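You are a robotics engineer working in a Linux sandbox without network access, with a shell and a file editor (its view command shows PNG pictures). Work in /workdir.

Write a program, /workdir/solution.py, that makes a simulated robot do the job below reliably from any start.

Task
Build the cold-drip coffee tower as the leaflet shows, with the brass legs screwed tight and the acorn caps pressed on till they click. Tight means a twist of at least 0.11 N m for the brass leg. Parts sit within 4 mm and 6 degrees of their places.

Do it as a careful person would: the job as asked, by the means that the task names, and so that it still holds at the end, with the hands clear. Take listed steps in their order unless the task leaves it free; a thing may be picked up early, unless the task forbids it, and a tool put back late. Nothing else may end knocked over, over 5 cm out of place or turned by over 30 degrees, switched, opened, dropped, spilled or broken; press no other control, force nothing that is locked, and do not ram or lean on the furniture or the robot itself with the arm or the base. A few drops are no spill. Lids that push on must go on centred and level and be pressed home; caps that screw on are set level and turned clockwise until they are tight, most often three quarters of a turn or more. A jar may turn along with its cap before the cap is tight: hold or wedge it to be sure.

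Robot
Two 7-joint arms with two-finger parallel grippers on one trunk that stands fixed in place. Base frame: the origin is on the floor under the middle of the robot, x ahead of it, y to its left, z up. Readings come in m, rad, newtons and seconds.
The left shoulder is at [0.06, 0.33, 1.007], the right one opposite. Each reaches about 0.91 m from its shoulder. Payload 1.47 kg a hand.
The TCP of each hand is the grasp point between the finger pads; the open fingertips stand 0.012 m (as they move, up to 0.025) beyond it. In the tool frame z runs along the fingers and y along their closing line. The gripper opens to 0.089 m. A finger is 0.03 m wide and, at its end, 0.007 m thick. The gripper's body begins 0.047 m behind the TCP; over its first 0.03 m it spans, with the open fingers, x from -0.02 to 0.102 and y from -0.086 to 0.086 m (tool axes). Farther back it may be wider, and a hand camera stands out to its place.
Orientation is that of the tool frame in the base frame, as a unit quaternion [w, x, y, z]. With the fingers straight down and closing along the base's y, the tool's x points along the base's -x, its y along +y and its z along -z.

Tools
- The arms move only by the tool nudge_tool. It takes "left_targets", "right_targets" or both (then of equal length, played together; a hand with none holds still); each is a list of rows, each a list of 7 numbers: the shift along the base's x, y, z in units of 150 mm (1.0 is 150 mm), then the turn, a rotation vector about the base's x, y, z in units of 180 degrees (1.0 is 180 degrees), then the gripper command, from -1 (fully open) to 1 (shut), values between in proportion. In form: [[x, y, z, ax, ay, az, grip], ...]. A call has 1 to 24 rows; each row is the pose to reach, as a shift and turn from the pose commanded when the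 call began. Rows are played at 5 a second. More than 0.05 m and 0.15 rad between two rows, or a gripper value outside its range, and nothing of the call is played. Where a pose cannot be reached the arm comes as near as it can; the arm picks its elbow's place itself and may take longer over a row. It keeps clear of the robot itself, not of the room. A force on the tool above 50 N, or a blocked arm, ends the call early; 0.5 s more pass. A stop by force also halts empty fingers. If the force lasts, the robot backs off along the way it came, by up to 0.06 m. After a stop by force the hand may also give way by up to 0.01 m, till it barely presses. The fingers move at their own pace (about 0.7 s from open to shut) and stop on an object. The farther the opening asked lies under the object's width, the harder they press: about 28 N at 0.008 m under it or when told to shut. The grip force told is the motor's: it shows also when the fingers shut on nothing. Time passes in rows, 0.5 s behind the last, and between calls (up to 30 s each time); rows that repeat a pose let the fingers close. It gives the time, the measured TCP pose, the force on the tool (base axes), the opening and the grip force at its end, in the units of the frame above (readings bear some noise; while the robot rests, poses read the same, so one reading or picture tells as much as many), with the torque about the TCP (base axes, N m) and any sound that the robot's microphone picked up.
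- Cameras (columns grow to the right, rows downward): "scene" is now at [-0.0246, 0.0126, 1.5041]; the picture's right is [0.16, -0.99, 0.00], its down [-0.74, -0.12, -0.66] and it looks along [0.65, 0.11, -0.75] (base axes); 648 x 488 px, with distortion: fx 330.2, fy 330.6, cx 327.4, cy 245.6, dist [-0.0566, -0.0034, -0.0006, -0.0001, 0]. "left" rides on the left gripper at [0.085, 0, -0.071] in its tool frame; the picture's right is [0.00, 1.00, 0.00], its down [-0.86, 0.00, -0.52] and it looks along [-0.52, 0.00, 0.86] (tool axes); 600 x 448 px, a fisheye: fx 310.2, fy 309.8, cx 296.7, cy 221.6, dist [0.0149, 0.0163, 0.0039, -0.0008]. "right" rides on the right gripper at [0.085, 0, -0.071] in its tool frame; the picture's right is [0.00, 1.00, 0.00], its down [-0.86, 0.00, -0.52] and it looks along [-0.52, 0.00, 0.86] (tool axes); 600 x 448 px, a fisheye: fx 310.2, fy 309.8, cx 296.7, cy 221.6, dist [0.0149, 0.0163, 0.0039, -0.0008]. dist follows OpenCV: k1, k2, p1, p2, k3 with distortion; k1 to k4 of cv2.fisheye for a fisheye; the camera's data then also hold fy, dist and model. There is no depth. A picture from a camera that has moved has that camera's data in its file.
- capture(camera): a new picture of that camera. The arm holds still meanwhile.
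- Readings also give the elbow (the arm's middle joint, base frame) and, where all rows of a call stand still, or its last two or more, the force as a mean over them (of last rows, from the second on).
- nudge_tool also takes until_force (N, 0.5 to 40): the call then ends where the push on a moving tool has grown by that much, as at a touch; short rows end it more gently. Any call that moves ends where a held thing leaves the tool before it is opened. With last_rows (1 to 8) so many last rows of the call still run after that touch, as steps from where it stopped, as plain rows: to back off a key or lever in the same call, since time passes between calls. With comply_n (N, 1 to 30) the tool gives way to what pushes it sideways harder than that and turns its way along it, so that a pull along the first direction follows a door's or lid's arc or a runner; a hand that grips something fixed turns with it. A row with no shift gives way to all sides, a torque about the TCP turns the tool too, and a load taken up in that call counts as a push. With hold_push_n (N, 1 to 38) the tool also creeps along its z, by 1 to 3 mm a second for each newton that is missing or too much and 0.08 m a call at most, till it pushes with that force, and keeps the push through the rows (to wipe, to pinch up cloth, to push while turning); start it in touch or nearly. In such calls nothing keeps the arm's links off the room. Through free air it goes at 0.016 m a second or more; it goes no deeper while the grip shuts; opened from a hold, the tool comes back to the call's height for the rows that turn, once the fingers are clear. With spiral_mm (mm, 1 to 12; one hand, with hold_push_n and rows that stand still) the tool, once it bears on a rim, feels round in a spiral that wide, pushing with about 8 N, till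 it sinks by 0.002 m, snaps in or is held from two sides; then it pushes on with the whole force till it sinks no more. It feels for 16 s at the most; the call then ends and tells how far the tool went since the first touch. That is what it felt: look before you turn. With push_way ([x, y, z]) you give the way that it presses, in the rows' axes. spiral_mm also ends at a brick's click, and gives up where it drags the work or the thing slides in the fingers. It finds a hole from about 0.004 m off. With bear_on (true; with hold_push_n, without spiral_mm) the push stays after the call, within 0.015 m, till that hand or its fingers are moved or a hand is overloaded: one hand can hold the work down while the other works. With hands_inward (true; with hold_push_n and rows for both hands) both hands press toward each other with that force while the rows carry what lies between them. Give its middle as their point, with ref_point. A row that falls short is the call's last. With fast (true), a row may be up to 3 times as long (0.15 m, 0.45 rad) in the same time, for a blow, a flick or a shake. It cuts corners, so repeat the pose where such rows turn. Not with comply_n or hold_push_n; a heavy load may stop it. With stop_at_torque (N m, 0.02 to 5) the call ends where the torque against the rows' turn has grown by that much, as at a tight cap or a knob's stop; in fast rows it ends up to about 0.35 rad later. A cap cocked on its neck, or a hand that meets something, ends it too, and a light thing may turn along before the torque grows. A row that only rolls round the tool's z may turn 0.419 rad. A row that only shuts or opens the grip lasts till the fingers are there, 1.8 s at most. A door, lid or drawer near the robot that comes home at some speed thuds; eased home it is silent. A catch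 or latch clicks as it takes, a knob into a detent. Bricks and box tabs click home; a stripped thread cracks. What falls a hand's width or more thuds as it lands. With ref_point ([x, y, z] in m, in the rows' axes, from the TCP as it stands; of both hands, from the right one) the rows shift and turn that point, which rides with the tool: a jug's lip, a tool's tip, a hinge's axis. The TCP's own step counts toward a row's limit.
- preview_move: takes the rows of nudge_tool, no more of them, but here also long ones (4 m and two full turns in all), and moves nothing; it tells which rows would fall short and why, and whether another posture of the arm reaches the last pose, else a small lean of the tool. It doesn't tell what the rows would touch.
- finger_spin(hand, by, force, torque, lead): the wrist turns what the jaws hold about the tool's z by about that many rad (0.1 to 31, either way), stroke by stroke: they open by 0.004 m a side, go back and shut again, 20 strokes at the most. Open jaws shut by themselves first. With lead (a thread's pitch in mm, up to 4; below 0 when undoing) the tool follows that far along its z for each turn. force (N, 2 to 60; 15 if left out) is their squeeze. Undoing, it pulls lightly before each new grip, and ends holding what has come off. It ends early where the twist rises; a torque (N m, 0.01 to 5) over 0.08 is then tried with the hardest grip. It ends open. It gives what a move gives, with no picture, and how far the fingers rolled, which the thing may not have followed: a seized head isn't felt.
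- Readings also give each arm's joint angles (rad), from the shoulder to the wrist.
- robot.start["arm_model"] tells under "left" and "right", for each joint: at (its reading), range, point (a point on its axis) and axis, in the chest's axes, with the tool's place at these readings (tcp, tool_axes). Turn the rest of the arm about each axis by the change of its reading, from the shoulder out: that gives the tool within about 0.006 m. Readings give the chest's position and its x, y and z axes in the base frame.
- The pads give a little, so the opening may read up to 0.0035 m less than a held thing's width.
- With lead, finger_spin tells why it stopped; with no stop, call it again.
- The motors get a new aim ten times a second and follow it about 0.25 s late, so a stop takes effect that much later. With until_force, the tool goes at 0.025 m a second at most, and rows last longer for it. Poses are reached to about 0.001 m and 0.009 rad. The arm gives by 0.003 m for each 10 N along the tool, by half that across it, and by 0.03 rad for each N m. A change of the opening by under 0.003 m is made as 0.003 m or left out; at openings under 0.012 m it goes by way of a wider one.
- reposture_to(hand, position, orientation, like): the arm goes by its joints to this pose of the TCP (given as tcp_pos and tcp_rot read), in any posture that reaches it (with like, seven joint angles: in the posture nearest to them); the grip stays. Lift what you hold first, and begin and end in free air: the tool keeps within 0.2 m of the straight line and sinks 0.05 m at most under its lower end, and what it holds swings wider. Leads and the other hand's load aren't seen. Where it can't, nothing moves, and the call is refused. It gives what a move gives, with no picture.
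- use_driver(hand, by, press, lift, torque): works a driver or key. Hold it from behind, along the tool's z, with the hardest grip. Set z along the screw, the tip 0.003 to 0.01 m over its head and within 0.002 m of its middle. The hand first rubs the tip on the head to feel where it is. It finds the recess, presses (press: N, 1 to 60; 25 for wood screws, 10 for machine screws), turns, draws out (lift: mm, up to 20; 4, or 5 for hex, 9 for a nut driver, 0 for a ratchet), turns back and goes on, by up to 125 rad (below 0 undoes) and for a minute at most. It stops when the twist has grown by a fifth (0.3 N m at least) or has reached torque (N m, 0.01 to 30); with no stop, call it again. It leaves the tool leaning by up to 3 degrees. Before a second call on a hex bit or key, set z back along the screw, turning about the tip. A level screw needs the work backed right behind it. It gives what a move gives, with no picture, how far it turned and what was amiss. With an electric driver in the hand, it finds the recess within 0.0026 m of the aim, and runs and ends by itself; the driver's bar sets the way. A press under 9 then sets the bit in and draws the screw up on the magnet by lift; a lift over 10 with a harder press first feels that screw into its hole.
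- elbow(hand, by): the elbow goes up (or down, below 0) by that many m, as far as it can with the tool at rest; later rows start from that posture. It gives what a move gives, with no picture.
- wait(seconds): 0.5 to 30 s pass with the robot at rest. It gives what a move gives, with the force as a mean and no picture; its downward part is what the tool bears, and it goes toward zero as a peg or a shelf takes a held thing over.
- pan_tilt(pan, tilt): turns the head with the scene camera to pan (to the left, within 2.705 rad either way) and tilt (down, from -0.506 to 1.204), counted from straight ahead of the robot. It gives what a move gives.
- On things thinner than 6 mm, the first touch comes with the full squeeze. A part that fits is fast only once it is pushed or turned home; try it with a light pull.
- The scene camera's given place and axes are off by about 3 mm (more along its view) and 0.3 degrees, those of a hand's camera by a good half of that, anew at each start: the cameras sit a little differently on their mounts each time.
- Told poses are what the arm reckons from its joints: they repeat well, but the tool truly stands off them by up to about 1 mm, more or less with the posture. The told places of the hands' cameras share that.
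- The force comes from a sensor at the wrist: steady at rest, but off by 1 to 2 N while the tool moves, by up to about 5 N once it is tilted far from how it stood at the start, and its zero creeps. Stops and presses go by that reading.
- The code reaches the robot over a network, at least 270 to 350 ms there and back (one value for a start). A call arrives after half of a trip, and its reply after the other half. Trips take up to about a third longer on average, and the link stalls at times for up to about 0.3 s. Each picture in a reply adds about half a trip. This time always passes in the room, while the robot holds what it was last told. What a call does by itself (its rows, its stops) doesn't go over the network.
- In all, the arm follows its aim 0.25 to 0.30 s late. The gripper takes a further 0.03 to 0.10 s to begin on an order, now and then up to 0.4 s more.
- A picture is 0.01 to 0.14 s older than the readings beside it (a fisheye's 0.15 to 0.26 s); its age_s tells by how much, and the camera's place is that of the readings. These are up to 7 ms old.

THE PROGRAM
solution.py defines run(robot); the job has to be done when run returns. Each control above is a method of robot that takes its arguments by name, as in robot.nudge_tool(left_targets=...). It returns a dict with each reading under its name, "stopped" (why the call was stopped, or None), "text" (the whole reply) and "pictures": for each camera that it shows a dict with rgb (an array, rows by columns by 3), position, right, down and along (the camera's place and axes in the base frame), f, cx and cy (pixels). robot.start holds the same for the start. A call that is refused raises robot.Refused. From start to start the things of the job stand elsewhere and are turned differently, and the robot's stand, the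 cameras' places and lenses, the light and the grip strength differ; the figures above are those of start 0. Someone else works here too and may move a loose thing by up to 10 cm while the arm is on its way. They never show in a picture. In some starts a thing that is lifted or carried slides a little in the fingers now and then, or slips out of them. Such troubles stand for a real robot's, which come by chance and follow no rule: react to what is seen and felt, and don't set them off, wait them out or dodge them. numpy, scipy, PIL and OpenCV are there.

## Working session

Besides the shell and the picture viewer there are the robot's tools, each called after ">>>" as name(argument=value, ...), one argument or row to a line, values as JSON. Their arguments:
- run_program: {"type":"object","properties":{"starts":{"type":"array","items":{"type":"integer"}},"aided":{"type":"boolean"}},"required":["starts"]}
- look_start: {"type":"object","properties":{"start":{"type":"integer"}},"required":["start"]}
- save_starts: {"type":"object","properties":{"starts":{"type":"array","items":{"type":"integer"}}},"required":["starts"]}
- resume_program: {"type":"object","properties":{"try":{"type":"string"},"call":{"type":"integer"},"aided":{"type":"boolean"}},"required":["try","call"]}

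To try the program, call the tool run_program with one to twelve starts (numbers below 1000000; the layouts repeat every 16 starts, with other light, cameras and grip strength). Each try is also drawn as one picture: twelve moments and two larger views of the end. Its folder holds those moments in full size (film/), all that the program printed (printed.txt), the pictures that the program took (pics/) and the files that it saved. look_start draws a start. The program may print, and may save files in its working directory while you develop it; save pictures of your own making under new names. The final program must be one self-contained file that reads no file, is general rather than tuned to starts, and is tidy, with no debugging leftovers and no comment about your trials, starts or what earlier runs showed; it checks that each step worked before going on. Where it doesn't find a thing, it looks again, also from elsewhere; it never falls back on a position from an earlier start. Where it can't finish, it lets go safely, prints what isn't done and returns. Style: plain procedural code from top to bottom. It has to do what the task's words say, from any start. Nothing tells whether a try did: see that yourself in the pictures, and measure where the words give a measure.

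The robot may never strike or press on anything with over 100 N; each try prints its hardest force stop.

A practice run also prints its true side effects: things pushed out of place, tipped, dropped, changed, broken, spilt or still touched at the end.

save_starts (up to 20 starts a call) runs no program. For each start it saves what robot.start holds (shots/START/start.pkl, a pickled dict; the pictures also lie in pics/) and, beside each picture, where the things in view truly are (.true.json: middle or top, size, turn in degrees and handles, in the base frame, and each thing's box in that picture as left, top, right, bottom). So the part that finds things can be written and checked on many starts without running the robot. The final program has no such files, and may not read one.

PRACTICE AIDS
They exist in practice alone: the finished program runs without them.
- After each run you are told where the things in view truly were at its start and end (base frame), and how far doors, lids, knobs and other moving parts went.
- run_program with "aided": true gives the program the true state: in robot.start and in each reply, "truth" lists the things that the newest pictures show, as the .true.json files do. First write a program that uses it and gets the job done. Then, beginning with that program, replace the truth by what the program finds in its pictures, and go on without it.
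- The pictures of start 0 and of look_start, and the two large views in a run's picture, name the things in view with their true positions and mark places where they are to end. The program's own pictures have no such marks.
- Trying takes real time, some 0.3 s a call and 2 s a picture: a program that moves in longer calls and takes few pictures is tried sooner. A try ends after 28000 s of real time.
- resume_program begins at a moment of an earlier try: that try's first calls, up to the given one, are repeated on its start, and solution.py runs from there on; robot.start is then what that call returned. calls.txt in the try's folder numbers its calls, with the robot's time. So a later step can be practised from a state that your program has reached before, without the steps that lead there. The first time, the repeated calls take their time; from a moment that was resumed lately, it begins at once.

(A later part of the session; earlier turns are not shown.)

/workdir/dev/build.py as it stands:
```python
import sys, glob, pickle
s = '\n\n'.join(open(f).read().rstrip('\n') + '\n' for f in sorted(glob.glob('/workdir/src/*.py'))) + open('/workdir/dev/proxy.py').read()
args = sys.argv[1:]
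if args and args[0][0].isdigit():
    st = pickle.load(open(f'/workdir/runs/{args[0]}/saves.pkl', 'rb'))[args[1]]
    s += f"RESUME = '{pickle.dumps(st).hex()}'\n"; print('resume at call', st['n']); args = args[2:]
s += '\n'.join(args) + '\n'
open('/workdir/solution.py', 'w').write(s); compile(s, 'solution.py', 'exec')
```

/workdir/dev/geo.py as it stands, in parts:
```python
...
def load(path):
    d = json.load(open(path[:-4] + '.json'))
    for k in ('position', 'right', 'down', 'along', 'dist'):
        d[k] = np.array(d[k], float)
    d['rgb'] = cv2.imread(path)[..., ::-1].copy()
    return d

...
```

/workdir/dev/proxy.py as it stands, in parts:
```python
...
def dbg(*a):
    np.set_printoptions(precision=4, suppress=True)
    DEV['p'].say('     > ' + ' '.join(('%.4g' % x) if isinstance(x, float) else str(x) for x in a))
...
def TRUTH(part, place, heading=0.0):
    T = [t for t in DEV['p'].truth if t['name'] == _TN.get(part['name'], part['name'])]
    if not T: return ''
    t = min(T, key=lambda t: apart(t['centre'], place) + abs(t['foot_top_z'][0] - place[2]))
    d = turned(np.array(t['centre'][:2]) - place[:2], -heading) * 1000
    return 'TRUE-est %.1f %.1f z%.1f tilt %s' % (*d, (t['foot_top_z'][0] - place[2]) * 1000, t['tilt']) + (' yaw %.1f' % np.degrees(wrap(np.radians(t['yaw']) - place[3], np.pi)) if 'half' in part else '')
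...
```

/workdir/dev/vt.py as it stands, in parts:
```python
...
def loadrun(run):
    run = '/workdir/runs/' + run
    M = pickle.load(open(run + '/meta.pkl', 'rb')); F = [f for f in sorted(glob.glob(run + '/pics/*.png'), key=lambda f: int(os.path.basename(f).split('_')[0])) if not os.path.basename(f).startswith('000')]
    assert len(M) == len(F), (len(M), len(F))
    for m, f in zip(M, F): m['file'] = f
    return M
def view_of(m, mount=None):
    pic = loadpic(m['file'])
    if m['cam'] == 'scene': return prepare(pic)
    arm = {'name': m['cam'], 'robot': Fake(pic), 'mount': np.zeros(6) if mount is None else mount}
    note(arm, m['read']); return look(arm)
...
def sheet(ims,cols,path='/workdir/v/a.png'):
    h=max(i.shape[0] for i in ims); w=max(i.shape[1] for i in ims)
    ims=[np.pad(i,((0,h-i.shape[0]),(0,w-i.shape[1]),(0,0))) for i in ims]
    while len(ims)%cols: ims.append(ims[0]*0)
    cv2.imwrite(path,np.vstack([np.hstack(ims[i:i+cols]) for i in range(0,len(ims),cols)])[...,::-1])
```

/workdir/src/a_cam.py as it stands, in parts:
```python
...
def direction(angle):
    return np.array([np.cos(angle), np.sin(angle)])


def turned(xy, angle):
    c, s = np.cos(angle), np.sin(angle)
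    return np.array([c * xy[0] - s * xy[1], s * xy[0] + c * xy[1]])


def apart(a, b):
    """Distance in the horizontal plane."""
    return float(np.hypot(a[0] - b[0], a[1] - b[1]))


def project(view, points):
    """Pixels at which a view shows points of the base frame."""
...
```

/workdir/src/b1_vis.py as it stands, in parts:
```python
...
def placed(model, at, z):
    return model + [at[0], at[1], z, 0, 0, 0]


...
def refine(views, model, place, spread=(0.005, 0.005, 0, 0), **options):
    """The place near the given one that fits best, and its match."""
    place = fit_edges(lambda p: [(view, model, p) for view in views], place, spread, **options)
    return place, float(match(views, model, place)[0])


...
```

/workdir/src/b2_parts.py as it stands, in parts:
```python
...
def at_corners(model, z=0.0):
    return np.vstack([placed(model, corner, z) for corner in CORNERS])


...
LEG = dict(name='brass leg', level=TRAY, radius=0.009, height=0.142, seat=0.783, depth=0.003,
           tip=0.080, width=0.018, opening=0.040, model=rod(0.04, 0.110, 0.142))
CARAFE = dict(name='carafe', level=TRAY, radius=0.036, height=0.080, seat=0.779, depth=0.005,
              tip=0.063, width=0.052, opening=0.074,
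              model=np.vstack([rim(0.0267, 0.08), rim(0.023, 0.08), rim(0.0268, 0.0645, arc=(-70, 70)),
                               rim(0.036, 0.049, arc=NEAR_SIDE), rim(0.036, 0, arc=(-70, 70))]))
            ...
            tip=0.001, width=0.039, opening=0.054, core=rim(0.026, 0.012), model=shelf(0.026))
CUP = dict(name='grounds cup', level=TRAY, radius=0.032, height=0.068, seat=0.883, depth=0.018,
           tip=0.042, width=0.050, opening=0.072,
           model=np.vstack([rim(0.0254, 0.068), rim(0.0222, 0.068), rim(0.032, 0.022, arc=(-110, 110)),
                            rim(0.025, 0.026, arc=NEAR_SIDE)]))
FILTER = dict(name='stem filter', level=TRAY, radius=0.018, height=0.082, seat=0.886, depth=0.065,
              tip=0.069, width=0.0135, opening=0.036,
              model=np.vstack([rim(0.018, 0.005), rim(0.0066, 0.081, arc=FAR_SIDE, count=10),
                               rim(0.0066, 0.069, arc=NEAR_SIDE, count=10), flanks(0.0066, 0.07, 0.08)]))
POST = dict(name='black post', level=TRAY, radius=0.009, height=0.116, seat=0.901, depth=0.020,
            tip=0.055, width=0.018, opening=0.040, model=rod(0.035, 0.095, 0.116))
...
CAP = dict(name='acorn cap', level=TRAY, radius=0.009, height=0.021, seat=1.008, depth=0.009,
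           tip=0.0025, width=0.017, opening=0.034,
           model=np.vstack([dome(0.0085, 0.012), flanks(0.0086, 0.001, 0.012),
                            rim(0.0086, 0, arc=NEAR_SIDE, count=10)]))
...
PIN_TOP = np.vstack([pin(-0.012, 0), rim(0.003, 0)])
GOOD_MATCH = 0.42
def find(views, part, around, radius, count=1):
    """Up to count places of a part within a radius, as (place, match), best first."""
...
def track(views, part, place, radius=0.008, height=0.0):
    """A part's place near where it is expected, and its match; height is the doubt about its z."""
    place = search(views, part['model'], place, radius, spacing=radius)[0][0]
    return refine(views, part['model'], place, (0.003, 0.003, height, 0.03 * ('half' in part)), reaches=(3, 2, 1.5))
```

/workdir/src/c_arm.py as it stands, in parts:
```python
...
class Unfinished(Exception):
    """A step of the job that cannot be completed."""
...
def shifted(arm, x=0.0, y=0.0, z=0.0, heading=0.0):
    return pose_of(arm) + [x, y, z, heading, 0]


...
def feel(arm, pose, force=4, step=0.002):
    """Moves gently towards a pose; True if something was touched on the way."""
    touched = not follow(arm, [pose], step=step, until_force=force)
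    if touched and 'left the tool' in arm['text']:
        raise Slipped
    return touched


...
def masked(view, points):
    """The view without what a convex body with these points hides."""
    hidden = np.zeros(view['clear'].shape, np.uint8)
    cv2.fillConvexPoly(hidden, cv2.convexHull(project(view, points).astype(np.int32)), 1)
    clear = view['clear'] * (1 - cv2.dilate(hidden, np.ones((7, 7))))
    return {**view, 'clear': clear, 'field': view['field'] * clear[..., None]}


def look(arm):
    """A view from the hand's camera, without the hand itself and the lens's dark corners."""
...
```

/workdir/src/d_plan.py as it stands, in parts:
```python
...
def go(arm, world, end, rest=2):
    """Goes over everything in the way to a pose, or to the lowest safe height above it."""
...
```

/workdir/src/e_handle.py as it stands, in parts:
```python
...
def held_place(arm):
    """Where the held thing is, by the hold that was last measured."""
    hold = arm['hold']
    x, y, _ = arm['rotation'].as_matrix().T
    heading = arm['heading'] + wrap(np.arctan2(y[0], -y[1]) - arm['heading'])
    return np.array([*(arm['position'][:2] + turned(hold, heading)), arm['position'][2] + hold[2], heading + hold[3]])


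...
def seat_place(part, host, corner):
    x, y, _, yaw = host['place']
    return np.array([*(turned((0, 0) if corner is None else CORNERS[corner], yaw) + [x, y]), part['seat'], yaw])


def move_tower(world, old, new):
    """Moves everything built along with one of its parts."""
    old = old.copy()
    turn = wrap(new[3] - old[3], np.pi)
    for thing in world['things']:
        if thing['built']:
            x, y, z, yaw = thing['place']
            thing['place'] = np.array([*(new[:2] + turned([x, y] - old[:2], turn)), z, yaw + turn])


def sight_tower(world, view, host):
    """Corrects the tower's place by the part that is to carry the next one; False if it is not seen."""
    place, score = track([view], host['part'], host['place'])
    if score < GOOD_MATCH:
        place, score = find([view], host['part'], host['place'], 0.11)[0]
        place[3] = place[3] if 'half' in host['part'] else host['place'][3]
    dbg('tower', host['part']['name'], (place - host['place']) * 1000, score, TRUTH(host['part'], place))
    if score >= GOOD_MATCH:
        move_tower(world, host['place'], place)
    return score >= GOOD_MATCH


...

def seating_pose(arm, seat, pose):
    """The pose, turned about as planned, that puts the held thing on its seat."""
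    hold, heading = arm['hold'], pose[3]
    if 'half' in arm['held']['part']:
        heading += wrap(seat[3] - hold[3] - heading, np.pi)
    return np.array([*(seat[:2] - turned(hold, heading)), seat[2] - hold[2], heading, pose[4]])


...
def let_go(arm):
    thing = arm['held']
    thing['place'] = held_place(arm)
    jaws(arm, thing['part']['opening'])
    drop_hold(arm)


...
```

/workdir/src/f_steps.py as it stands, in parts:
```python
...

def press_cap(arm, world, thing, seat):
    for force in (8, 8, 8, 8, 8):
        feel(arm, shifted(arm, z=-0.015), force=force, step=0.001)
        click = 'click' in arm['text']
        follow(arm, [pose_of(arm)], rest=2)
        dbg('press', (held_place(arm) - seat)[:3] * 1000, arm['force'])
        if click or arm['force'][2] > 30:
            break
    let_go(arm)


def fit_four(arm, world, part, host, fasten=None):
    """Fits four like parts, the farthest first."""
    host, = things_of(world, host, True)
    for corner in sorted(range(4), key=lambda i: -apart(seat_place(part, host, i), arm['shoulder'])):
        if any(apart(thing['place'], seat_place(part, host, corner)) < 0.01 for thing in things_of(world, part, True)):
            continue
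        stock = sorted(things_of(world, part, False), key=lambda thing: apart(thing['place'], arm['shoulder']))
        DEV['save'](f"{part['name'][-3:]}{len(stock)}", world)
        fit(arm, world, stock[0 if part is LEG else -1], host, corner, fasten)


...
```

View /workdir/v/a.png

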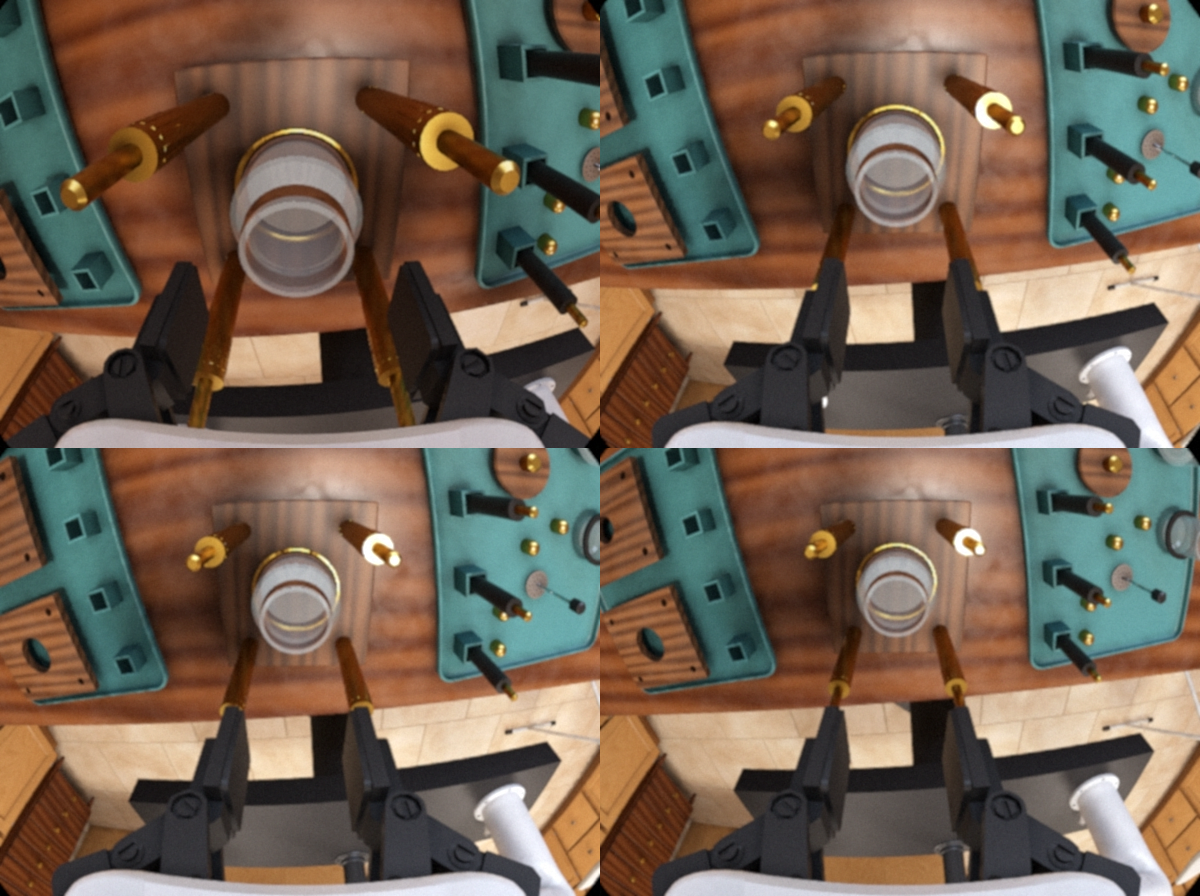

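```bash
cd /workdir; python3 - <<'E'
p='src/e_handle.py'; s=open(p).read()
a=s.index("def sight_tower"); b=s.index("def seating_pose")
s=s[:a]+'''def laden(world, host):
    """The host's part, its model joined by those of the things that were built after it."""
    built = [thing for thing in world['things'] if thing['built']]
    after = built[[thing is host for thing in built].index(True) + 1:] if host in built else []
    models = [placed(thing['part']['model'], turned(thing['place'] - host['place'], -host['place'][3]),
                     thing['place'][2] - host['place'][2]) for thing in after if thing['part'] is not FILTER]
    whole = {**host['part'], 'model': np.vstack([host['part']['model'], *models])}
    if any(thing['part'] is CARAFE or thing['part'] is CUP for thing in after):
        whole['core'] = next(model for model, thing in zip(models, after) if apart(thing['place'], host['place']) < 0.01)
    return whole


def sight_tower(world, view, host):
    """Corrects the tower's place by the part that is to carry the next one; False if it is not seen."""
    part = laden(world, host)
    place, score = track([view], part, host['place'])
    if score < GOOD_MATCH:
        place, score = find([view], part, host['place'], 0.11)[0]
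        place[3] = place[3] if 'half' in part else host['place'][3]
    dbg('tower', part['name'], (place - host['place']) * 1000, score, TRUTH(host['part'], place))
    if score >= GOOD_MATCH:
        move_tower(world, host['place'], place)
    return score >= GOOD_MATCH


def sight_seat(arm, world, part, host, corner, pose):
    """Measures a seat from close by, with the hand turned as it will be when it sets the part."""
    back = 0.025 + part.get('radius', 0.04)
    for turn, rise in ((0.0, 0.0), (0.8, 0.03), (-0.8, 0.06)):
        xy = seat_place(part, host, corner)[:2] - back * direction(pose[3] + turn)
        go(arm, world, [*xy, pose[2] + part['depth'] + 0.02 + rise, *pose[3:]])
        view = look(arm)
        if arm['held']:
            view = masked(view, arm['position'] + arm['rotation'].apply(arm['load']))
        if sight_tower(world, view, host):
            break
    else:
        raise Unfinished(f"the seat of the {part['name']} cannot be seen")
    seat = seat_place(part, host, corner)
    if part is POST or part is CAP:
        top, score = refine([view], PIN_TOP, seat + [0, 0, part['depth'], 0], (0.0005, 0.0005, 0, 0), reaches=(3, 2, 1.5))
        dbg('pin', (top - seat)[:2] * 1000, score)
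        seat[:2] = top[:2]
    elif 'half' in part:
        pins = at_corners(PIN_TOP, part['depth'])
        top, score = refine([view], pins, seat, (0.0005, 0.0005, 0, 0.005), reaches=(3, 2, 1.5))
        dbg('pins', (top - seat) * 1000, score)
        seat = top
    return seat


'''+s[b:]
s=s.replace(" + 1:] if host in built else []"," + 1:]")
s=s.replace('''    if thing['built']:
        place[2] = seat[2]
    return thing['built']''','''    if thing['built']:
        thing['place'] = seat if part is LEG else np.array([*place[:2], seat[2], place[3]])
        world['things'].sort(key=lambda other: other is thing)
    return thing['built']''')
open(p,'w').write(s)
E
python3 dev/build.py 015_start3 lay_wide_shelf
```

```text
resume at call 187
```

```bash
cd /workdir; head -3 runs/015_start3/calls.txt | cut -c1-200; tail -8 runs/015_start3/calls.txt | cut -c1-200
```

```text
1 3.4 s nudge_tool
2 6.6 s nudge_tool
3 10.1 s nudge_tool
186 740.4 s capture
187 745.7 s nudge_tool
188 749.9 s nudge_tool
189 750.2 s capture
190 752.8 s nudge_tool
191 753.1 s capture
192 755.6 s nudge_tool
193 756.0 s capture
```

>>> resume_program(
  try="015_start3",
  call=187,
  aided=true,
)

```text
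start 3: the program ran to its end; ended at 1137 s after 222 calls; force stops 0; side effects: none; picture: runs/016_start3/film.png
truly, at the start (base frame, m): coffee tower base middle [0.658, 0.083, 0.77], turned -6.0 degrees; wide-hole shelf middle [0.531, 0.413, 0.785], turned -87.0 degrees; narrow-hole shelf middle [0.695, 0.422, 0.785], turned -87.0 degrees; black post middle [0.479, -0.117, 0.819], turned -83.0 degrees; black post middle [0.559, -0.108, 0.819], turned -83.0 degrees; black post middle [0.638, -0.098, 0.819], turned -83.0 degrees; black post middle [0.718, -0.088, 0.819], turned -83.0 degrees; cold brew carafe middle [0.506, -0.293, 0.801], turned -83.0 degrees; grounds cup middle [0.617, -0.29, 0.795], turned -83.0 degrees; stem filter middle [0.552, -0.211, 0.802], turned -83.0 degrees; drip tank middle [0.734, -0.262, 0.811], turned -83.0 degrees; drip tank lid middle [0.685, -0.166, 0.777], turned -83.0 degrees; brass leg middle [0.501, 0.275, 0.832], turned -87.0 degrees; brass leg middle [0.58, 0.28, 0.832], turned -87.0 degrees; brass leg middle [0.66, 0.284, 0.832], turned -87.0 degrees; brass leg middle [0.74, 0.289, 0.832], turned -87.0 degrees
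truly, at the end (base frame, m): coffee tower base middle [0.558, 0.074, 0.77], turned -5.0 degrees; wide-hole shelf middle [0.558, 0.074, 0.895], turned 175.0 degrees; narrow-hole shelf middle [0.559, 0.075, 1.002], turned 175.0 degrees; black post middle [0.497, 0.031, 0.959], turned -70.0 degrees; black post middle [0.504, 0.127, 0.959], turned -62.0 degrees; black post middle [0.612, 0.022, 0.959], turned -61.0 degrees; black post middle [0.62, 0.117, 0.959], turned -65.0 degrees; cold brew carafe middle [0.558, 0.074, 0.819], turned -95.0 degrees; grounds cup middle [0.558, 0.074, 0.913], turned -48.0 degrees; stem filter middle [0.559, 0.075, 0.924], turned -58.0 degrees; drip tank middle [0.734, -0.262, 0.811], turned -83.0 degrees; drip tank lid middle [0.685, -0.166, 0.777], turned -83.0 degrees; brass leg middle [0.497, 0.031, 0.85], turned -112.0 degrees; brass leg middle [0.504, 0.126, 0.85], turned -104.0 degrees; acorn cap middle [0.47, -0.167, 0.77], turned -83.0 degrees; acorn cap middle [0.518, -0.161, 0.77], turned -83.0 degrees
le "solution.py", line 1156, in run
    try: _run(p)
         ~~~~^^^
  File "solution.py", line 1121, in run
    step(left, right, world)
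    ~~~~^^^^^^^^^^^^^^^^^^^^
  File "solution.py", line 1098, in press_caps
    fit_four(right, world, CAP, NARROW, press_cap)
    ~~~~~~~~^^^^^^^^^^^^^^^^^^^^^^^^^^^^^^^^^^^^^^
  File "solution.py", line 1057, in fit_four
    fit(arm, world, stock[0 if part is LEG else -1], host, corner, fasten)
    ~~~^^^^^^^^^^^^^^^^^^^^^^^^^^^^^^^^^^^^^^^^^^^^^^^^^^^^^^^^^^^^^^^^^^^
  File "solution.py", line 882, in fit
    take, put = plan_carry(arm, world, thing, seat_place(part, host, corner))
                ~~~~~~~~~~^^^^^^^^^^^^^^^^^^^^^^^^^^^^^^^^^^^^^^^^^^^^^^^^^^^
  File "solution.py", line 648, in plan_carry
    raise Unfinished(f"there is no room for the hand at the {part['name']}")
<run_path>.Unfinished: there is no room for the hand at the acorn cap
```

```bash
cd /workdir; grep -E "^ +>|spiral|TOUCH" runs/016_start3/log.txt | grep -v sighted | cut -c1-190 | tail -110
```

```text
     > ===== lay_wide_shelf call 187
     > plan wide-hole shelf 0.2883 take [0.5772 0.4153 0.804  1.6275 0.    ] put [ 0.5524  0.0276  0.914  -0.0931  0.    ] turns 1.464 0.4577
     > tower base [ 1.6172 -0.2264  0.     10.2193] 0.5381 TRUE-est -0.3 1.4 z0.0 tilt 0 yaw -0.3
     > pins [-0.6179  0.2648  0.      0.3365] 0.4615
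     > hold wide-hole shelf [0.022  0.3244] [0.1196 0.969 ] 0.8181 TRUE-est 0.6 -0.5 z0.0 tilt 0 yaw 0.0
     > hold wide-hole shelf [ 0.2841 -0.1732] [-0.1302 -2.2718] 0.8644 TRUE-est 1.0 -0.5 z-0.7 tilt 0 yaw -0.2
     > hold wide-hole shelf [ 0.2373 -1.2252] [-0.0522  4.4675] 0.6983 TRUE-est 0.4 0.4 z-1.1 tilt 0 yaw -0.2
 207  783.6 l 553.6 27.9 914.6 F[-0.1, -0.1, 0.7] Tz0.0 gap38.8 J6,7 [1.1, 0.6] {'until_force': 4} row 11 (left hand): TOUCH 
     > over seat [ 0.0624 -0.3951  0.3372]
     > seated wide-hole shelf [ 0.5017  0.2052 -0.0322 -1.4666] 0.6514 TRUE-est -0.2 0.9 z0.0 tilt 0 yaw -0.2
     > ===== set_cup call 211
     > plan grounds cup 0 take [ 0.6148 -0.2902  0.8256  0.0715  0.    ] put [0.5582 0.0731 0.9476 0.6803 0.    ] turns 0 0
     > hold grounds cup [ 0.3062 -0.1945] [1.1997 0.    ] 0.8462 TRUE-est 2.0 0.1 z0.0 tilt 0
     > hold grounds cup [ 0.0318 -0.3245] [1.1523 0.    ] 0.8475 TRUE-est 1.9 -0.5 z-0.1 tilt 0
     > tower wide-hole shelf [-1.5295 -0.1465  0.     -2.199 ] 0.6972 TRUE-est 1.4 1.0 z0.0 tilt 0 yaw -0.1
     > hold grounds cup [0.3761 0.4317] [0.9522 0.    ] 0.8471 TRUE-est 1.8 -0.6 z0.1 tilt 0
     > over seat [ 0.2695 -0.1486 -3.7   ]
     > seated grounds cup [-0.0833  0.7712 -3.2526  0.    ] 0.8288 TRUE-est 1.5 0.3 z-0.7 tilt 0
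     > ===== set_filter call 233
     > plan stem filter 0.4883 take [ 0.5492 -0.2116  0.8557  0.2374  0.05  ] put [0.5565 0.0737 0.9807 0.6827 0.05  ] turns 0 0
     > hold stem filter [-0.9559  0.0194] [-1.0611  0.    ] 0.8985 TRUE-est 2.2 -0.1 z0.0 tilt 0
     > hold stem filter [-0.6322  0.0097] [-1.1361  0.    ] 0.7652 TRUE-est 1.4 0.3 z-0.6 tilt 0
     > tower grounds cup [0.4253 0.8063 0.     0.    ] 0.6496 TRUE-est 1.0 -0.5 z-4.0 tilt 0
     > hold stem filter [1.0721 0.5326] [0.7224 0.    ] 0.7473 TRUE-est 1.4 -0.5 z-0.2 tilt 1
     > over seat [ 0.3355  0.3425 -3.    ]
     > seated stem filter [ 1.2332  1.0621 -1.723   0.    ] 0.7567 TRUE-est 0.8 -0.6 z-1.3 tilt 0
     > ===== set_posts call 256
     > ===== ost4 call 256
     > plan black post 0.25 take [ 0.7154 -0.0881  0.8439  0.3536  0.25  ] put [0.619  0.1166 0.9839 0.6741 0.25  ] turns 0 0
     > hold black post [-0.5276 -0.7164] [-0.2274  0.    ] 0.1241 TRUE-est 1.7 -0.7 z0.0 tilt 0
     > hold black post [-0.4418 -0.2354] [0.1915 0.    ] 0.1311 TRUE-est 1.3 -1.0 z-0.3 tilt 0
     > tower wide-hole shelf [-0.5976 -0.3223  0.     -1.2508] 0.4856 TRUE-est 1.5 0.5 z0.0 tilt 0 yaw 0.0
     > pin [0.9922 0.4707] 0.7305
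     > hold black post [-0.4358  0.8777] [0.3821 0.    ] 0.1446 TRUE-est 1.9 -0.3 z0.4 tilt 0
 275  902.2 r 618.7 116.4 983.8 F[-0.3, -0.8, 0.6] Tz0.05 gap17.7 J6,7 [1.2, 0.2] {'until_force': 4} row 16 (right hand): TOUCH 
     > over seat [-0.5598 -0.1431  0.1   ]
     > seated black post [-1.8264 -0.617  -2.9536  0.    ] 0.679 TRUE-est 2.4 0.9 z3.0 tilt 0
     > ===== ost3 call 278
     > plan black post 0.09 take [ 0.6362 -0.0981  0.8417  0.3827  0.05  ] put [0.61   0.0206 0.9817 0.7674 0.05  ] turns 0 0.2
     > hold black post [-0.1622 -0.4204] [0.8444 0.    ] 0.1536 TRUE-est 2.0 0.1 z0.0 tilt 0
     > hold black post [ 0.2149 -0.4604] [0.9937 0.    ] 0.1694 TRUE-est 1.7 -0.7 z-0.3 tilt 0
     > tower wide-hole shelf [ 0.1941  0.1023  0.     -3.0375] 0.4367 TRUE-est 1.3 0.4 z0.0 tilt 0 yaw 0.2
     > pin [0.2594 0.7139] 0.5083
     > hold black post [0.2077 1.0758] [0.2087 0.    ] 0.1776 TRUE-est 1.9 -0.5 z0.1 tilt 0
 298  940.4 r 610.7 21.6 981.7 F[0.6, -0.6, 0.3] Tz0.02 gap17.2 J6,7 [1.4, -0.0] {'until_force': 4} row 16 (right hand): TOUCH 
     > over seat [0.2235 0.242  0.2   ]
     > seated black post [-1.5614 -1.0234 -2.8498  0.    ] 0.7275 TRUE-est 3.2 1.8 z2.8 tilt 0
     > ===== ost2 call 301
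     > plan black post 0.004022 take [ 0.557  -0.1079  0.841   0.4202  0.    ] put [0.5032 0.1266 0.981  0.8003 0.    ] turns 0 0
     > hold black post [-0.0148  0.3788] [0.6057 0.    ] 0.1488 TRUE-est 2.2 -0.0 z0.0 tilt 0
     > hold black post [-0.0722  0.8699] [0.2041 0.    ] 0.1766 TRUE-est 1.4 -0.2 z0.0 tilt 0
     > tower wide-hole shelf [-0.0288  0.6779  0.     32.0323] 0.4482 TRUE-est 1.4 -0.2 z0.0 tilt 0 yaw -1.6
     > pin [0.0559 0.1108] 0.4419
     > hold black post [0.4145 0.5444] [0.9208 0.    ] 0.1251 TRUE-est 0.9 -0.9 z-0.2 tilt 0
 320  977.6 r 502.2 125.7 981.0 F[1.8, -0.3, 0.4] Tz0.02 gap17.7 J6,7 [1.4, 0.2] {'until_force': 4} row 17 (right hand): TOUCH 
     > over seat [ 0.3032 -0.273   0.1   ]
     > seated black post [-0.1715 -0.4969 -2.0317  0.    ] 0.7517 TRUE-est 2.6 0.8 z2.0 tilt 0
     > ===== ost1 call 323
     > plan black post 0 take [ 0.4772 -0.1174  0.841   0.4713  0.    ] put [0.4959 0.0297 0.981  0.6899 0.    ] turns 0 0
     > hold black post [-0.0838  0.555 ] [0.2666 0.    ] 0.05585 TRUE-est 2.6 -0.3 z0.0 tilt 0
     > hold black post [-0.3236 -0.2988] [-0.115  0.   ] 0.1861 TRUE-est 2.9 0.2 z0.0 tilt 0
     > tower wide-hole shelf [ -0.1495  -1.2569   0.     -29.7032] 0.3661 TRUE-est 1.5 1.0 z0.0 tilt 0 yaw 0.1
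     > tower wide-hole shelf [ -0.2232  -1.5264   0.     -34.4234] 0.4313 TRUE-est 1.6 1.3 z0.0 tilt 0 yaw 0.3
     > pin [ 0.0306 -0.2388] 0.5878
     > hold black post [0.0341 0.9443] [0.1758 0.    ] 0.1706 TRUE-est 3.2 -0.4 z0.1 tilt 0
 344 1018.7 r 494.7 29.5 981.1 F[0.3, -0.2, 0.4] Tz0.01 gap17.7 J6,7 [1.2, 0.1] {'until_force': 4} row 16 (right hand): TOUCH 
     > over seat [ 0.3007 -0.6947  0.1   ]
     > seated black post [-0.2887 -0.5105 -2.5062  0.    ] 0.8107 TRUE-est 3.1 1.5 z2.5 tilt 0
     > ===== lay_narrow_shelf call 348
     > plan narrow-hole shelf 0.2685 take [0.6543 0.4195 0.803  1.6248 0.    ] put [ 0.5602  0.1139  1.02   -0.0929  0.    ] turns 1.475 0.3149
     > tower wide-hole shelf [2.0681 0.3088 0.     0.2897] 0.5371 TRUE-est -0.5 1.0 z0.0 tilt 0 yaw 0.3
     > pins [-0.5851  0.5738  0.     14.3215] 0.5457
     > hold narrow-hole shelf [-0.2116  0.4316] [ 1.3124 -2.713 ] 0.812 TRUE-est 0.3 0.5 z0.0 tilt 0 yaw -0.2
     > hold narrow-hole shelf [-0.312  -0.0814] [-0.2576 -3.7255] 0.7756 TRUE-est 0.3 0.4 z-1.8 tilt 0 yaw -0.3
     > hold narrow-hole shelf [-0.394  -0.6904] [-0.471  -2.8012] 0.7307 TRUE-est -0.2 0.4 z-1.4 tilt 0 yaw -0.6
 367 1062.4 l 561.9 115.5 1020.6 F[-0.5, -0.5, 1.6] Tz-0.02 gap47.3 J6,7 [1.3, 0.4] {'until_force': 4} row 17 (left hand): TOUCH 
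     > over seat [-0.0033 -0.0531  0.9837]
     > seated narrow-hole shelf [ 0.1412  0.0436  0.3518 -4.0557] 0.7763 TRUE-est 1.0 1.4 z-0.4 tilt 0 yaw -0.3
     > ===== press_caps call 371
     > ===== cap4 call 371
     > plan acorn cap 1.794 take [ 0.6213 -0.2309  0.7921  0.3747  0.35  ] put [0.6198 0.1167 1.0391 0.6735 0.35  ] turns 0.2 0
     > hold acorn cap [ 1.5656 -0.0246] [2.5119 0.    ] 0.6239 
     > hold acorn cap [ 0.9751 -0.1457] [1.6274 0.    ] 0.7481 
     > tower narrow-hole shelf [-1.481   0.4815  0.      2.1229] 0.5042 TRUE-est 2.5 0.9 z0.0 tilt 0 yaw -0.4
     > pin [ 0.0211 -0.4604] 0.8023
     > hold acorn cap [0.7953 0.0864] [-1.1466  0.    ] 0.3052 
 390 1101.3 r 618.4 117.0 1040.6 F[0.1, -1.1, 0.8] Tz0.07 gap17.2 J6,7 [1.1, 0.1] {'until_force': 4} row 11 (right hand): TOUCH 
     > over seat [0.082  0.0742 1.6   ]
 391 1104.3 r 618.0 117.3 1040.4 F[-0.1, -0.9, 1.1] Tz0.04 gap17.2 J6,7 [1.1, 0.1] {'until_force': 8} row 11 (right hand): TOUCH 
     > press [ 0.0819 -0.6257  1.5   ] [ 0.1 -0.4  0.5]
 393 1108.5 r 618.5 116.6 1040.4 F[0.2, -0.8, 0.9] Tz0.06 gap17.2 J6,7 [1.1, 0.1] {'until_force': 8} row 10 (right hand): TOUCH 
     > press [ 0.2819 -0.1257  1.5   ] [ 0.3 -0.7  0.5]
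 395 1112.8 r 618.5 117.0 1040.3 F[-0.2, -0.9, 1.1] Tz0.04 gap16.8 J6,7 [1.1, 0.1] {'until_force': 8} row 10 (right hand): TOUCH 
     > press [-0.2176 -0.2263  1.4   ] [ 0.3 -0.5  0.6]
 397 1117.0 r 618.2 116.8 1040.3 F[0.2, -0.7, 1.2] Tz0.03 gap16.8 J6,7 [1.1, 0.1] {'until_force': 8} row 9 (right hand): TOUCH 
     > press [-0.0176 -0.0264  1.4   ] [ 0.1 -0.7  1. ]
 399 1121.3 r 618.4 117.0 1040.3 F[0.3, -1.0, 1.1] Tz0.05 gap16.8 J6,7 [1.1, 0.1] {'until_force': 8} row 11 (right hand): TOUCH 
     > press [0.2825 0.0735 1.4   ] [ 0.5 -0.9  0.4]
     > seated acorn cap [0.7381 0.7928 4.8672 0.    ] 0.6381 
     > hunt acorn cap []
     > hunt acorn cap []
     > hunt acorn cap [(array([0.5787, 0.2844, 0.761 , 0.    ]), 0.5295193210516425)]
     > plan acorn cap 6.24 take [0.5787 0.2844 0.7926 1.4697 0.6   ] put [0.6182 0.1173 1.0396 0.6756 0.6   ] turns 0.6 0
```

View /workdir/runs/016_start3/film.png

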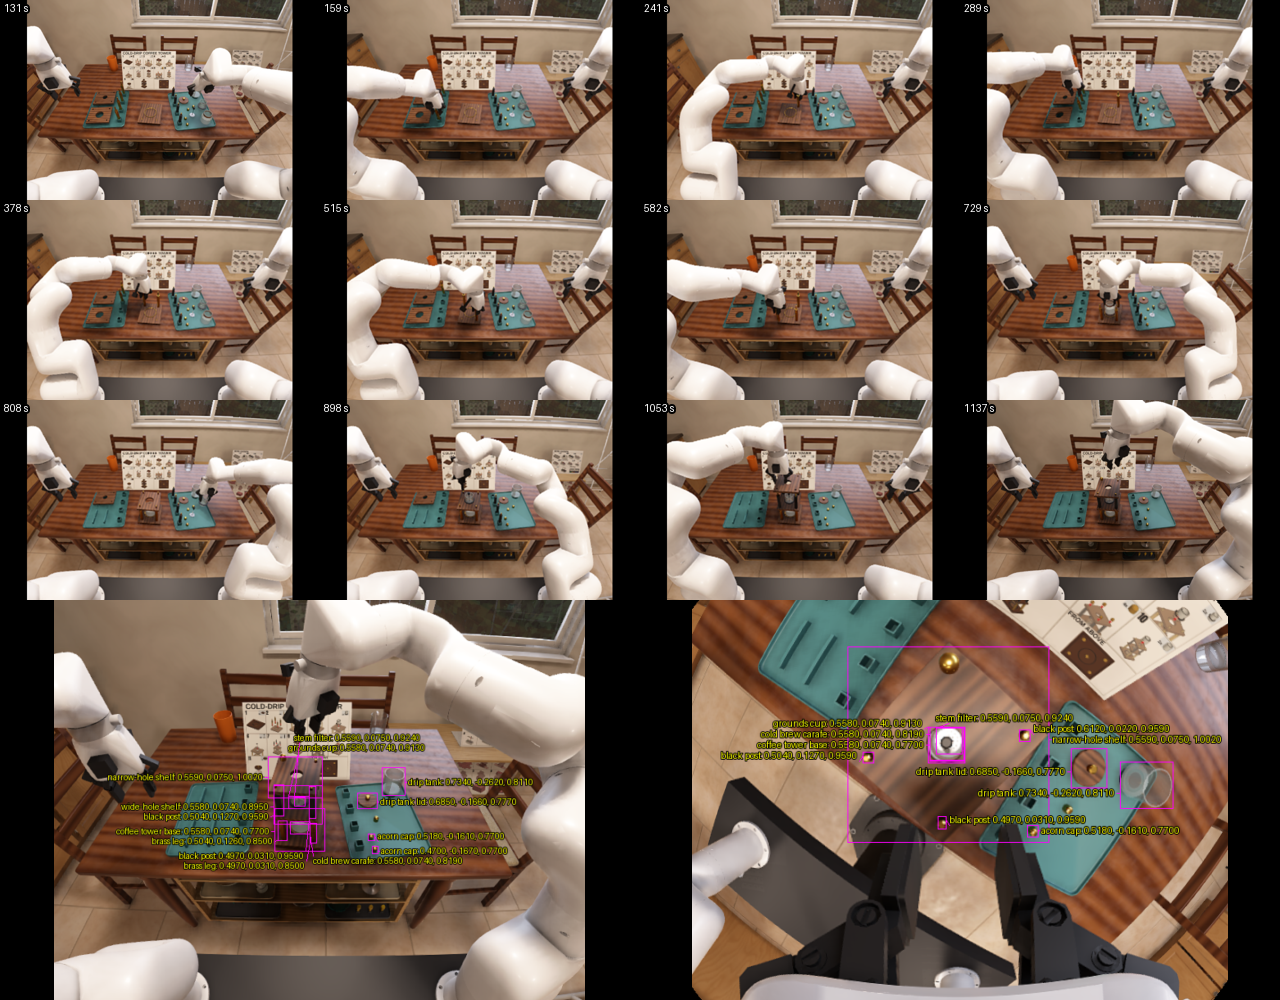

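```bash
cd /workdir; python3 - <<'E'
p='src/f_steps.py'; s=open(p).read()
a=s.index("def press_cap"); b=s.index("def fit_four")
s=s[:a]+'''def press_cap(arm, world, thing, seat):
    for force in (15, 22, 30, 38):
        feel(arm, shifted(arm, z=-0.03), force=force, step=0.001)
        click = 'click' in arm['text']
        dbg('press', force, (held_place(arm) - seat)[:3] * 1000, arm['force'], click)
        if click:
            break
    let_go(arm)


'''+s[b:]
open(p,'w').write(s)
p='src/b2_parts.py'; s=open(p).read()
s=s.replace("seat=0.883, depth=0.018","seat=0.879, depth=0.022").replace("seat=0.886, depth=0.065","seat=0.883, depth=0.065")
open(p,'w').write(s)
E
python3 dev/build.py 016_start3 cap4
```

```text
resume at call 371
```

>>> resume_program(
  try="016_start3",
  call=371,
  aided=true,
)

```text
start 3: the program ran to its end; ended at 1201 s after 62 calls; force stops 0; side effects: none; picture: runs/017_start3/film.png
truly, at the start (base frame, m): coffee tower base middle [0.658, 0.083, 0.77], turned -6.0 degrees; wide-hole shelf middle [0.531, 0.413, 0.785], turned -87.0 degrees; narrow-hole shelf middle [0.695, 0.422, 0.785], turned -87.0 degrees; black post middle [0.479, -0.117, 0.819], turned -83.0 degrees; black post middle [0.559, -0.108, 0.819], turned -83.0 degrees; black post middle [0.638, -0.098, 0.819], turned -83.0 degrees; black post middle [0.718, -0.088, 0.819], turned -83.0 degrees; cold brew carafe middle [0.506, -0.293, 0.801], turned -83.0 degrees; grounds cup middle [0.617, -0.29, 0.795], turned -83.0 degrees; stem filter middle [0.552, -0.211, 0.802], turned -83.0 degrees; drip tank middle [0.734, -0.262, 0.811], turned -83.0 degrees; drip tank lid middle [0.685, -0.166, 0.777], turned -83.0 degrees; brass leg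 middle [0.501, 0.275, 0.832], turned -87.0 degrees; brass leg middle [0.58, 0.28, 0.832], turned -87.0 degrees; brass leg middle [0.66, 0.284, 0.832], turned -87.0 degrees; brass leg middle [0.74, 0.289, 0.832], turned -87.0 degrees
truly, at the end (base frame, m): coffee tower base middle [0.558, 0.074, 0.77], turned -5.0 degrees; wide-hole shelf middle [0.558, 0.074, 0.895], turned 175.0 degrees; narrow-hole shelf middle [0.559, 0.074, 1.002], turned 175.0 degrees; black post middle [0.497, 0.03, 0.959], turned -70.0 degrees; black post middle [0.505, 0.126, 0.959], turned -61.0 degrees; black post middle [0.62, 0.117, 0.959], turned -65.0 degrees; cold brew carafe middle [0.558, 0.074, 0.819], turned -95.0 degrees; grounds cup middle [0.558, 0.074, 0.913], turned -48.0 degrees; stem filter middle [0.559, 0.075, 0.924], turned -58.0 degrees; drip tank middle [0.734, -0.262, 0.811], turned -83.0 degrees; drip tank lid middle [0.685, -0.166, 0.777], turned -83.0 degrees; brass leg middle [0.612, 0.021, 0.85], turned -104.0 degrees; brass leg middle [0.62, 0.117, 0.85], turned -99.0 degrees; brass leg middle [0.497, 0.031, 0.85], turned -112.0 degrees; brass leg middle [0.504, 0.126, 0.85], turned -104.0 degrees; acorn cap middle [0.47, -0.167, 0.77], turned -83.0 degrees
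le "solution.py", line 1155, in run
    try: _run(p)
         ~~~~^^^
  File "solution.py", line 1120, in run
    step(left, right, world)
    ~~~~^^^^^^^^^^^^^^^^^^^^
  File "solution.py", line 1097, in press_caps
    fit_four(right, world, CAP, NARROW, press_cap)
    ~~~~~~~~^^^^^^^^^^^^^^^^^^^^^^^^^^^^^^^^^^^^^^
  File "solution.py", line 1056, in fit_four
    fit(arm, world, stock[0 if part is LEG else -1], host, corner, fasten)
    ~~~^^^^^^^^^^^^^^^^^^^^^^^^^^^^^^^^^^^^^^^^^^^^^^^^^^^^^^^^^^^^^^^^^^^
  File "solution.py", line 882, in fit
    take, put = plan_carry(arm, world, thing, seat_place(part, host, corner))
                ~~~~~~~~~~^^^^^^^^^^^^^^^^^^^^^^^^^^^^^^^^^^^^^^^^^^^^^^^^^^^
  File "solution.py", line 648, in plan_carry
    raise Unfinished(f"there is no room for the hand at the {part['name']}")
<run_path>.Unfinished: there is no room for the hand at the acorn cap
```

```bash
cd /workdir; grep -E "^ +>|spiral|TOUCH|click" runs/017_start3/log.txt | grep -v sighted | cut -c1-230 | tail -70
```

```text
     > ===== press_caps call 371
     > ===== cap4 call 371
     > plan acorn cap 1.794 take [ 0.6213 -0.2309  0.7921  0.3747  0.35  ] put [0.6198 0.1167 1.0391 0.6735 0.35  ] turns 0.2 0
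     > hold acorn cap [ 0.7897 -0.1807] [2.0493 0.    ] 0.6537 
     > hold acorn cap [ 0.7083 -0.2098] [2.6189 0.    ] 0.7602 
     > tower narrow-hole shelf [-1.3595  0.489   0.      2.2119] 0.5628 TRUE-est 2.3 0.9 z0.0 tilt 0 yaw -0.4
     > pin [ 0.1626 -0.5606] 0.8093
     > hold acorn cap [1.7039 0.129 ] [4.7258 0.    ] 0.5609 
 390 1100.7 r 618.2 116.3 1040.9 F[0.0, -0.6, 1.0] Tz0.05 gap17.2 J6,7 [1.1, 0.1] {'until_force': 4} row 11 (right hand): TOUCH 
     > over seat [-0.105  -0.3215  1.6   ]
     > press 15 [ 1.0959  1.2774 -2.7   ] [-1.3 -2.1 24.9] False
     > press 22 [ 1.1959  0.8773 -3.1   ] [-2.  -2.3  2.7] False
     > press 30 [ 1.5961  1.7772 -3.4   ] [-4.7 -5.4 30.7] False
     > press 38 [ 2.996   2.9773 -1.6   ] [-0.7 -1.5  2.5] False
     > seated acorn cap [-0.5841 -2.1629 -1.1858  0.    ] 0.5852 
     > ===== cap3 call 399
     > plan acorn cap 1.439 take [ 0.5936 -0.1888  0.7899  0.2587  0.1   ] put [0.6106 0.0216 1.0369 0.5683 0.1   ] turns 0 0
     > hold acorn cap [-0.1531  0.1686] [-0.1362  0.    ] 0.513 
     > hold acorn cap [ 0.1527 -0.1854] [0.8144 0.    ] 0.8783 
     > tower narrow-hole shelf [-0.1024 -0.9304  0.     -8.5733] 0.5679 TRUE-est 1.4 -0.2 z0.0 tilt 0 yaw 0.1
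     > pin [-0.2555  0.2571] 0.5608
     > hold acorn cap [2.4864 0.0143] [3.4626 0.    ] 0.3172 
 418 1161.5 r 610.5 20.7 1039.0 F[0.0, -0.4, 0.9] Tz0.01 gap17.7 J6,7 [1.4, 0.1] {'until_force': 4} row 11 (right hand): TOUCH 
     > over seat [0.4012 0.0283 1.9   ]
 419 1165.7 r 610.6 20.7 1037.6 F[0.0, -0.4, 1.3] Tz0.03 gap16.8 J6,7 [1.4, 0.1] {'until_force': 15} row 16 (right hand): TOUCH 
     > press 15 [0.5008 0.0288 0.5   ] [ 0.  -0.4  1.3] False
     > press 22 [ 1.4005  1.2293 -2.9   ] [-1.5 -2.6 30.1] False
     > press 30 [ 1.7009  1.0287 -2.8   ] [-1.7 -1.6  3.1] False
     > press 38 [ 1.601   1.0286 -3.    ] [-7.2 -6.5 36.2] False
     > seated acorn cap [2.9683 1.4596 4.2785 0.    ] 0.6434 
     > hunt acorn cap []
     > hunt acorn cap []
     > hunt acorn cap [(array([ 0.4734, -0.1227,  0.761 ,  0.    ]), 0.5335302910303913)]
     > plan acorn cap 5.046 take [ 0.4734 -0.1227  0.7899  0.8649  0.1   ] put [0.6101 0.0202 1.0369 0.567  0.1   ] turns 0.4 0
```

```bash
cd /workdir; sed -n '/^ 389/,/^ 399/p;/^ 417/,/^ 427/p' runs/017_start3/log.txt | cut -c1-260; python3 - <<'E'
import cv2,glob,numpy as np,os,pickle
M=pickle.load(open('runs/017_start3/meta.pkl','rb'))
F=sorted(glob.glob('runs/017_start3/pics/*.png'),key=lambda f:int(os.path.basename(f).split('_')[0]))
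F=[f for f in F if not os.path.basename(f).startswith('000')]
print(len(M),len(F),[m['n'] for m in M])
E
```

```text
 389 1097.5 r 618.7 117.0 1056.4 F[-0.2, -0.6, 0.1] Tz0.04 gap17.2 J6,7 [1.1, 0.1]   
 390 1100.7 r 618.2 116.3 1040.9 F[0.0, -0.6, 1.0] Tz0.05 gap17.2 J6,7 [1.1, 0.1] {'until_force': 4} row 11 (right hand): TOUCH 
     > over seat [-0.105  -0.3215  1.6   ]
 391 1104.8 r 618.6 116.6 1039.1 F[-0.3, -1.2, 13.5] Tz0.04 gap16.8 J6,7 [1.1, 0.1] {'until_force': 15}  ['heard: snap']
 392 1108.7 r 619.4 117.9 1036.6 F[-1.3, -2.1, 24.9] Tz0.06 gap16.8 J6,7 [1.0, 0.1] {'until_force': 15}  
     > press 15 [ 1.0959  1.2774 -2.7   ] [-1.3 -2.1 24.9] False
 393 1113.3 r 619.5 117.5 1036.2 F[-2.0, -2.3, 2.7] Tz0.06 gap16.8 J6,7 [1.0, 0.1] {'until_force': 22} row 16 (right hand): the arm was blocked (hand on something outside) 
     > press 22 [ 1.1959  0.8773 -3.1   ] [-2.  -2.3  2.7] False
 394 1117.3 r 619.7 117.8 1036.1 F[-4.0, -4.3, 16.8] Tz0.05 gap16.8 J6,7 [1.0, 0.1] {'until_force': 30}  
 395 1121.2 r 619.9 118.4 1035.9 F[-4.7, -5.4, 30.7] Tz0.03 gap16.8 J6,7 [0.9, 0.1] {'until_force': 30}  
     > press 30 [ 1.5961  1.7772 -3.4   ] [-4.7 -5.4 30.7] False
 396 1125.8 r 621.3 119.6 1037.7 F[-0.7, -1.5, 2.5] Tz0.05 gap16.8 J6,7 [0.9, 0.1] {'until_force': 38} row 16 (right hand): the arm was blocked (hand on something outside) ['heard: pop']
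     > press 38 [ 2.996   2.9773 -1.6   ] [-0.7 -1.5  2.5] False
 397 1127.4 r 621.6 119.5 1036.3 F[0.2, -1.7, 2.7] Tz0.07 gap34.0 J6,7 [0.9, 0.1]   
 398 1129.3 r 621.7 119.5 1073.6 F[0.2, -0.9, 0.0] Tz0.07 gap34.0 J6,7 [1.0, 0.1]   
 399 capture right #6
 417 1158.5 r 610.6 20.8 1053.9 F[0.2, -0.4, -0.3] Tz0.02 gap17.7 J6,7 [1.5, 0.1]   
 418 1161.5 r 610.5 20.7 1039.0 F[0.0, -0.4, 0.9] Tz0.01 gap17.7 J6,7 [1.4, 0.1] {'until_force': 4} row 11 (right hand): TOUCH 
     > over seat [0.4012 0.0283 1.9   ]
 419 1165.7 r 610.6 20.7 1037.6 F[0.0, -0.4, 1.3] Tz0.03 gap16.8 J6,7 [1.4, 0.1] {'until_force': 15} row 16 (right hand): TOUCH 
     > press 15 [0.5008 0.0288 0.5   ] [ 0.  -0.4  1.3] False
 420 1169.7 r 610.7 21.4 1037.0 F[-0.3, -1.0, 17.6] Tz0.04 gap16.8 J6,7 [1.4, 0.1] {'until_force': 22}  
 421 1173.6 r 611.5 21.9 1034.2 F[-1.5, -2.6, 30.1] Tz0.06 gap16.8 J6,7 [1.3, 0.1] {'until_force': 22}  ['heard: snap']
     > press 22 [ 1.4005  1.2293 -2.9   ] [-1.5 -2.6 30.1] False
 422 1178.2 r 611.8 21.7 1034.3 F[-1.7, -1.6, 3.1] Tz0.04 gap16.8 J6,7 [1.3, 0.1] {'until_force': 30} row 16 (right hand): the arm was blocked (hand on something outside) 
     > press 30 [ 1.7009  1.0287 -2.8   ] [-1.7 -1.6  3.1] False
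 423 1182.2 r 611.7 21.8 1034.2 F[-4.6, -4.8, 19.9] Tz0.08 gap16.8 J6,7 [1.3, 0.1] {'until_force': 38}  
 424 1186.2 r 611.7 21.7 1034.1 F[-7.2, -6.5, 36.2] Tz0.08 gap16.8 J6,7 [1.3, 0.1] {'until_force': 38}  
     > press 38 [ 1.601   1.0286 -3.    ] [-7.2 -6.5 36.2] False
 425 1188.5 r 611.4 21.4 1034.3 F[-0.1, -0.8, 0.1] Tz0.02 gap34.0 J6,7 [1.3, 0.1]   
 426 1190.5 r 612.9 22.2 1068.9 F[0.1, -0.8, 0.1] Tz0.02 gap34.0 J6,7 [1.4, 0.1]   
 427 capture right #13
17 17 [373, 377, 380, 382, 384, 388, 399, 401, 405, 408, 410, 412, 416, 427, 429, 431, 433]
```

```bash
cd /workdir; cat > /tmp/t.py <<'E'
exec(open('/workdir/dev/vt.py').read())
M=loadrun('017_start3'); S=pickle.load(open('/workdir/runs/017_start3/saves.pkl','rb'))['cap4']; mount=S['arms'][1]['mount']
ims=[]
for i in (0,1,2,3,4,5,6,7,8,11,12,13):
    m=M[i]; v=view_of(m,mount); p=np.array(m['read']['right_tcp_pos'])
    im=v['rgb']
    z={0:.761,1:.761,2:.761,7:.761,8:.761,6:1.008,13:1.008}.get(i,p[2]-0.03)
    c=project(v,np.array([p[0],p[1],z+0.01]))
    if i in(0,1,2,7,8,6,13): pass
    ims.append(cv2.warpAffine(im,np.array([[3,0,150-c[0]*3],[0,3,150-c[1]*3]]),(300,300),flags=cv2.INTER_CUBIC))
sheet(ims,4)
for m in M:
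    for t in m['truth']:
        if 'cap' in t['name']: print(m['n'],t); break
E
python3 /tmp/t.py | cut -c1-330 | head -8
```

```text
(no output)
```

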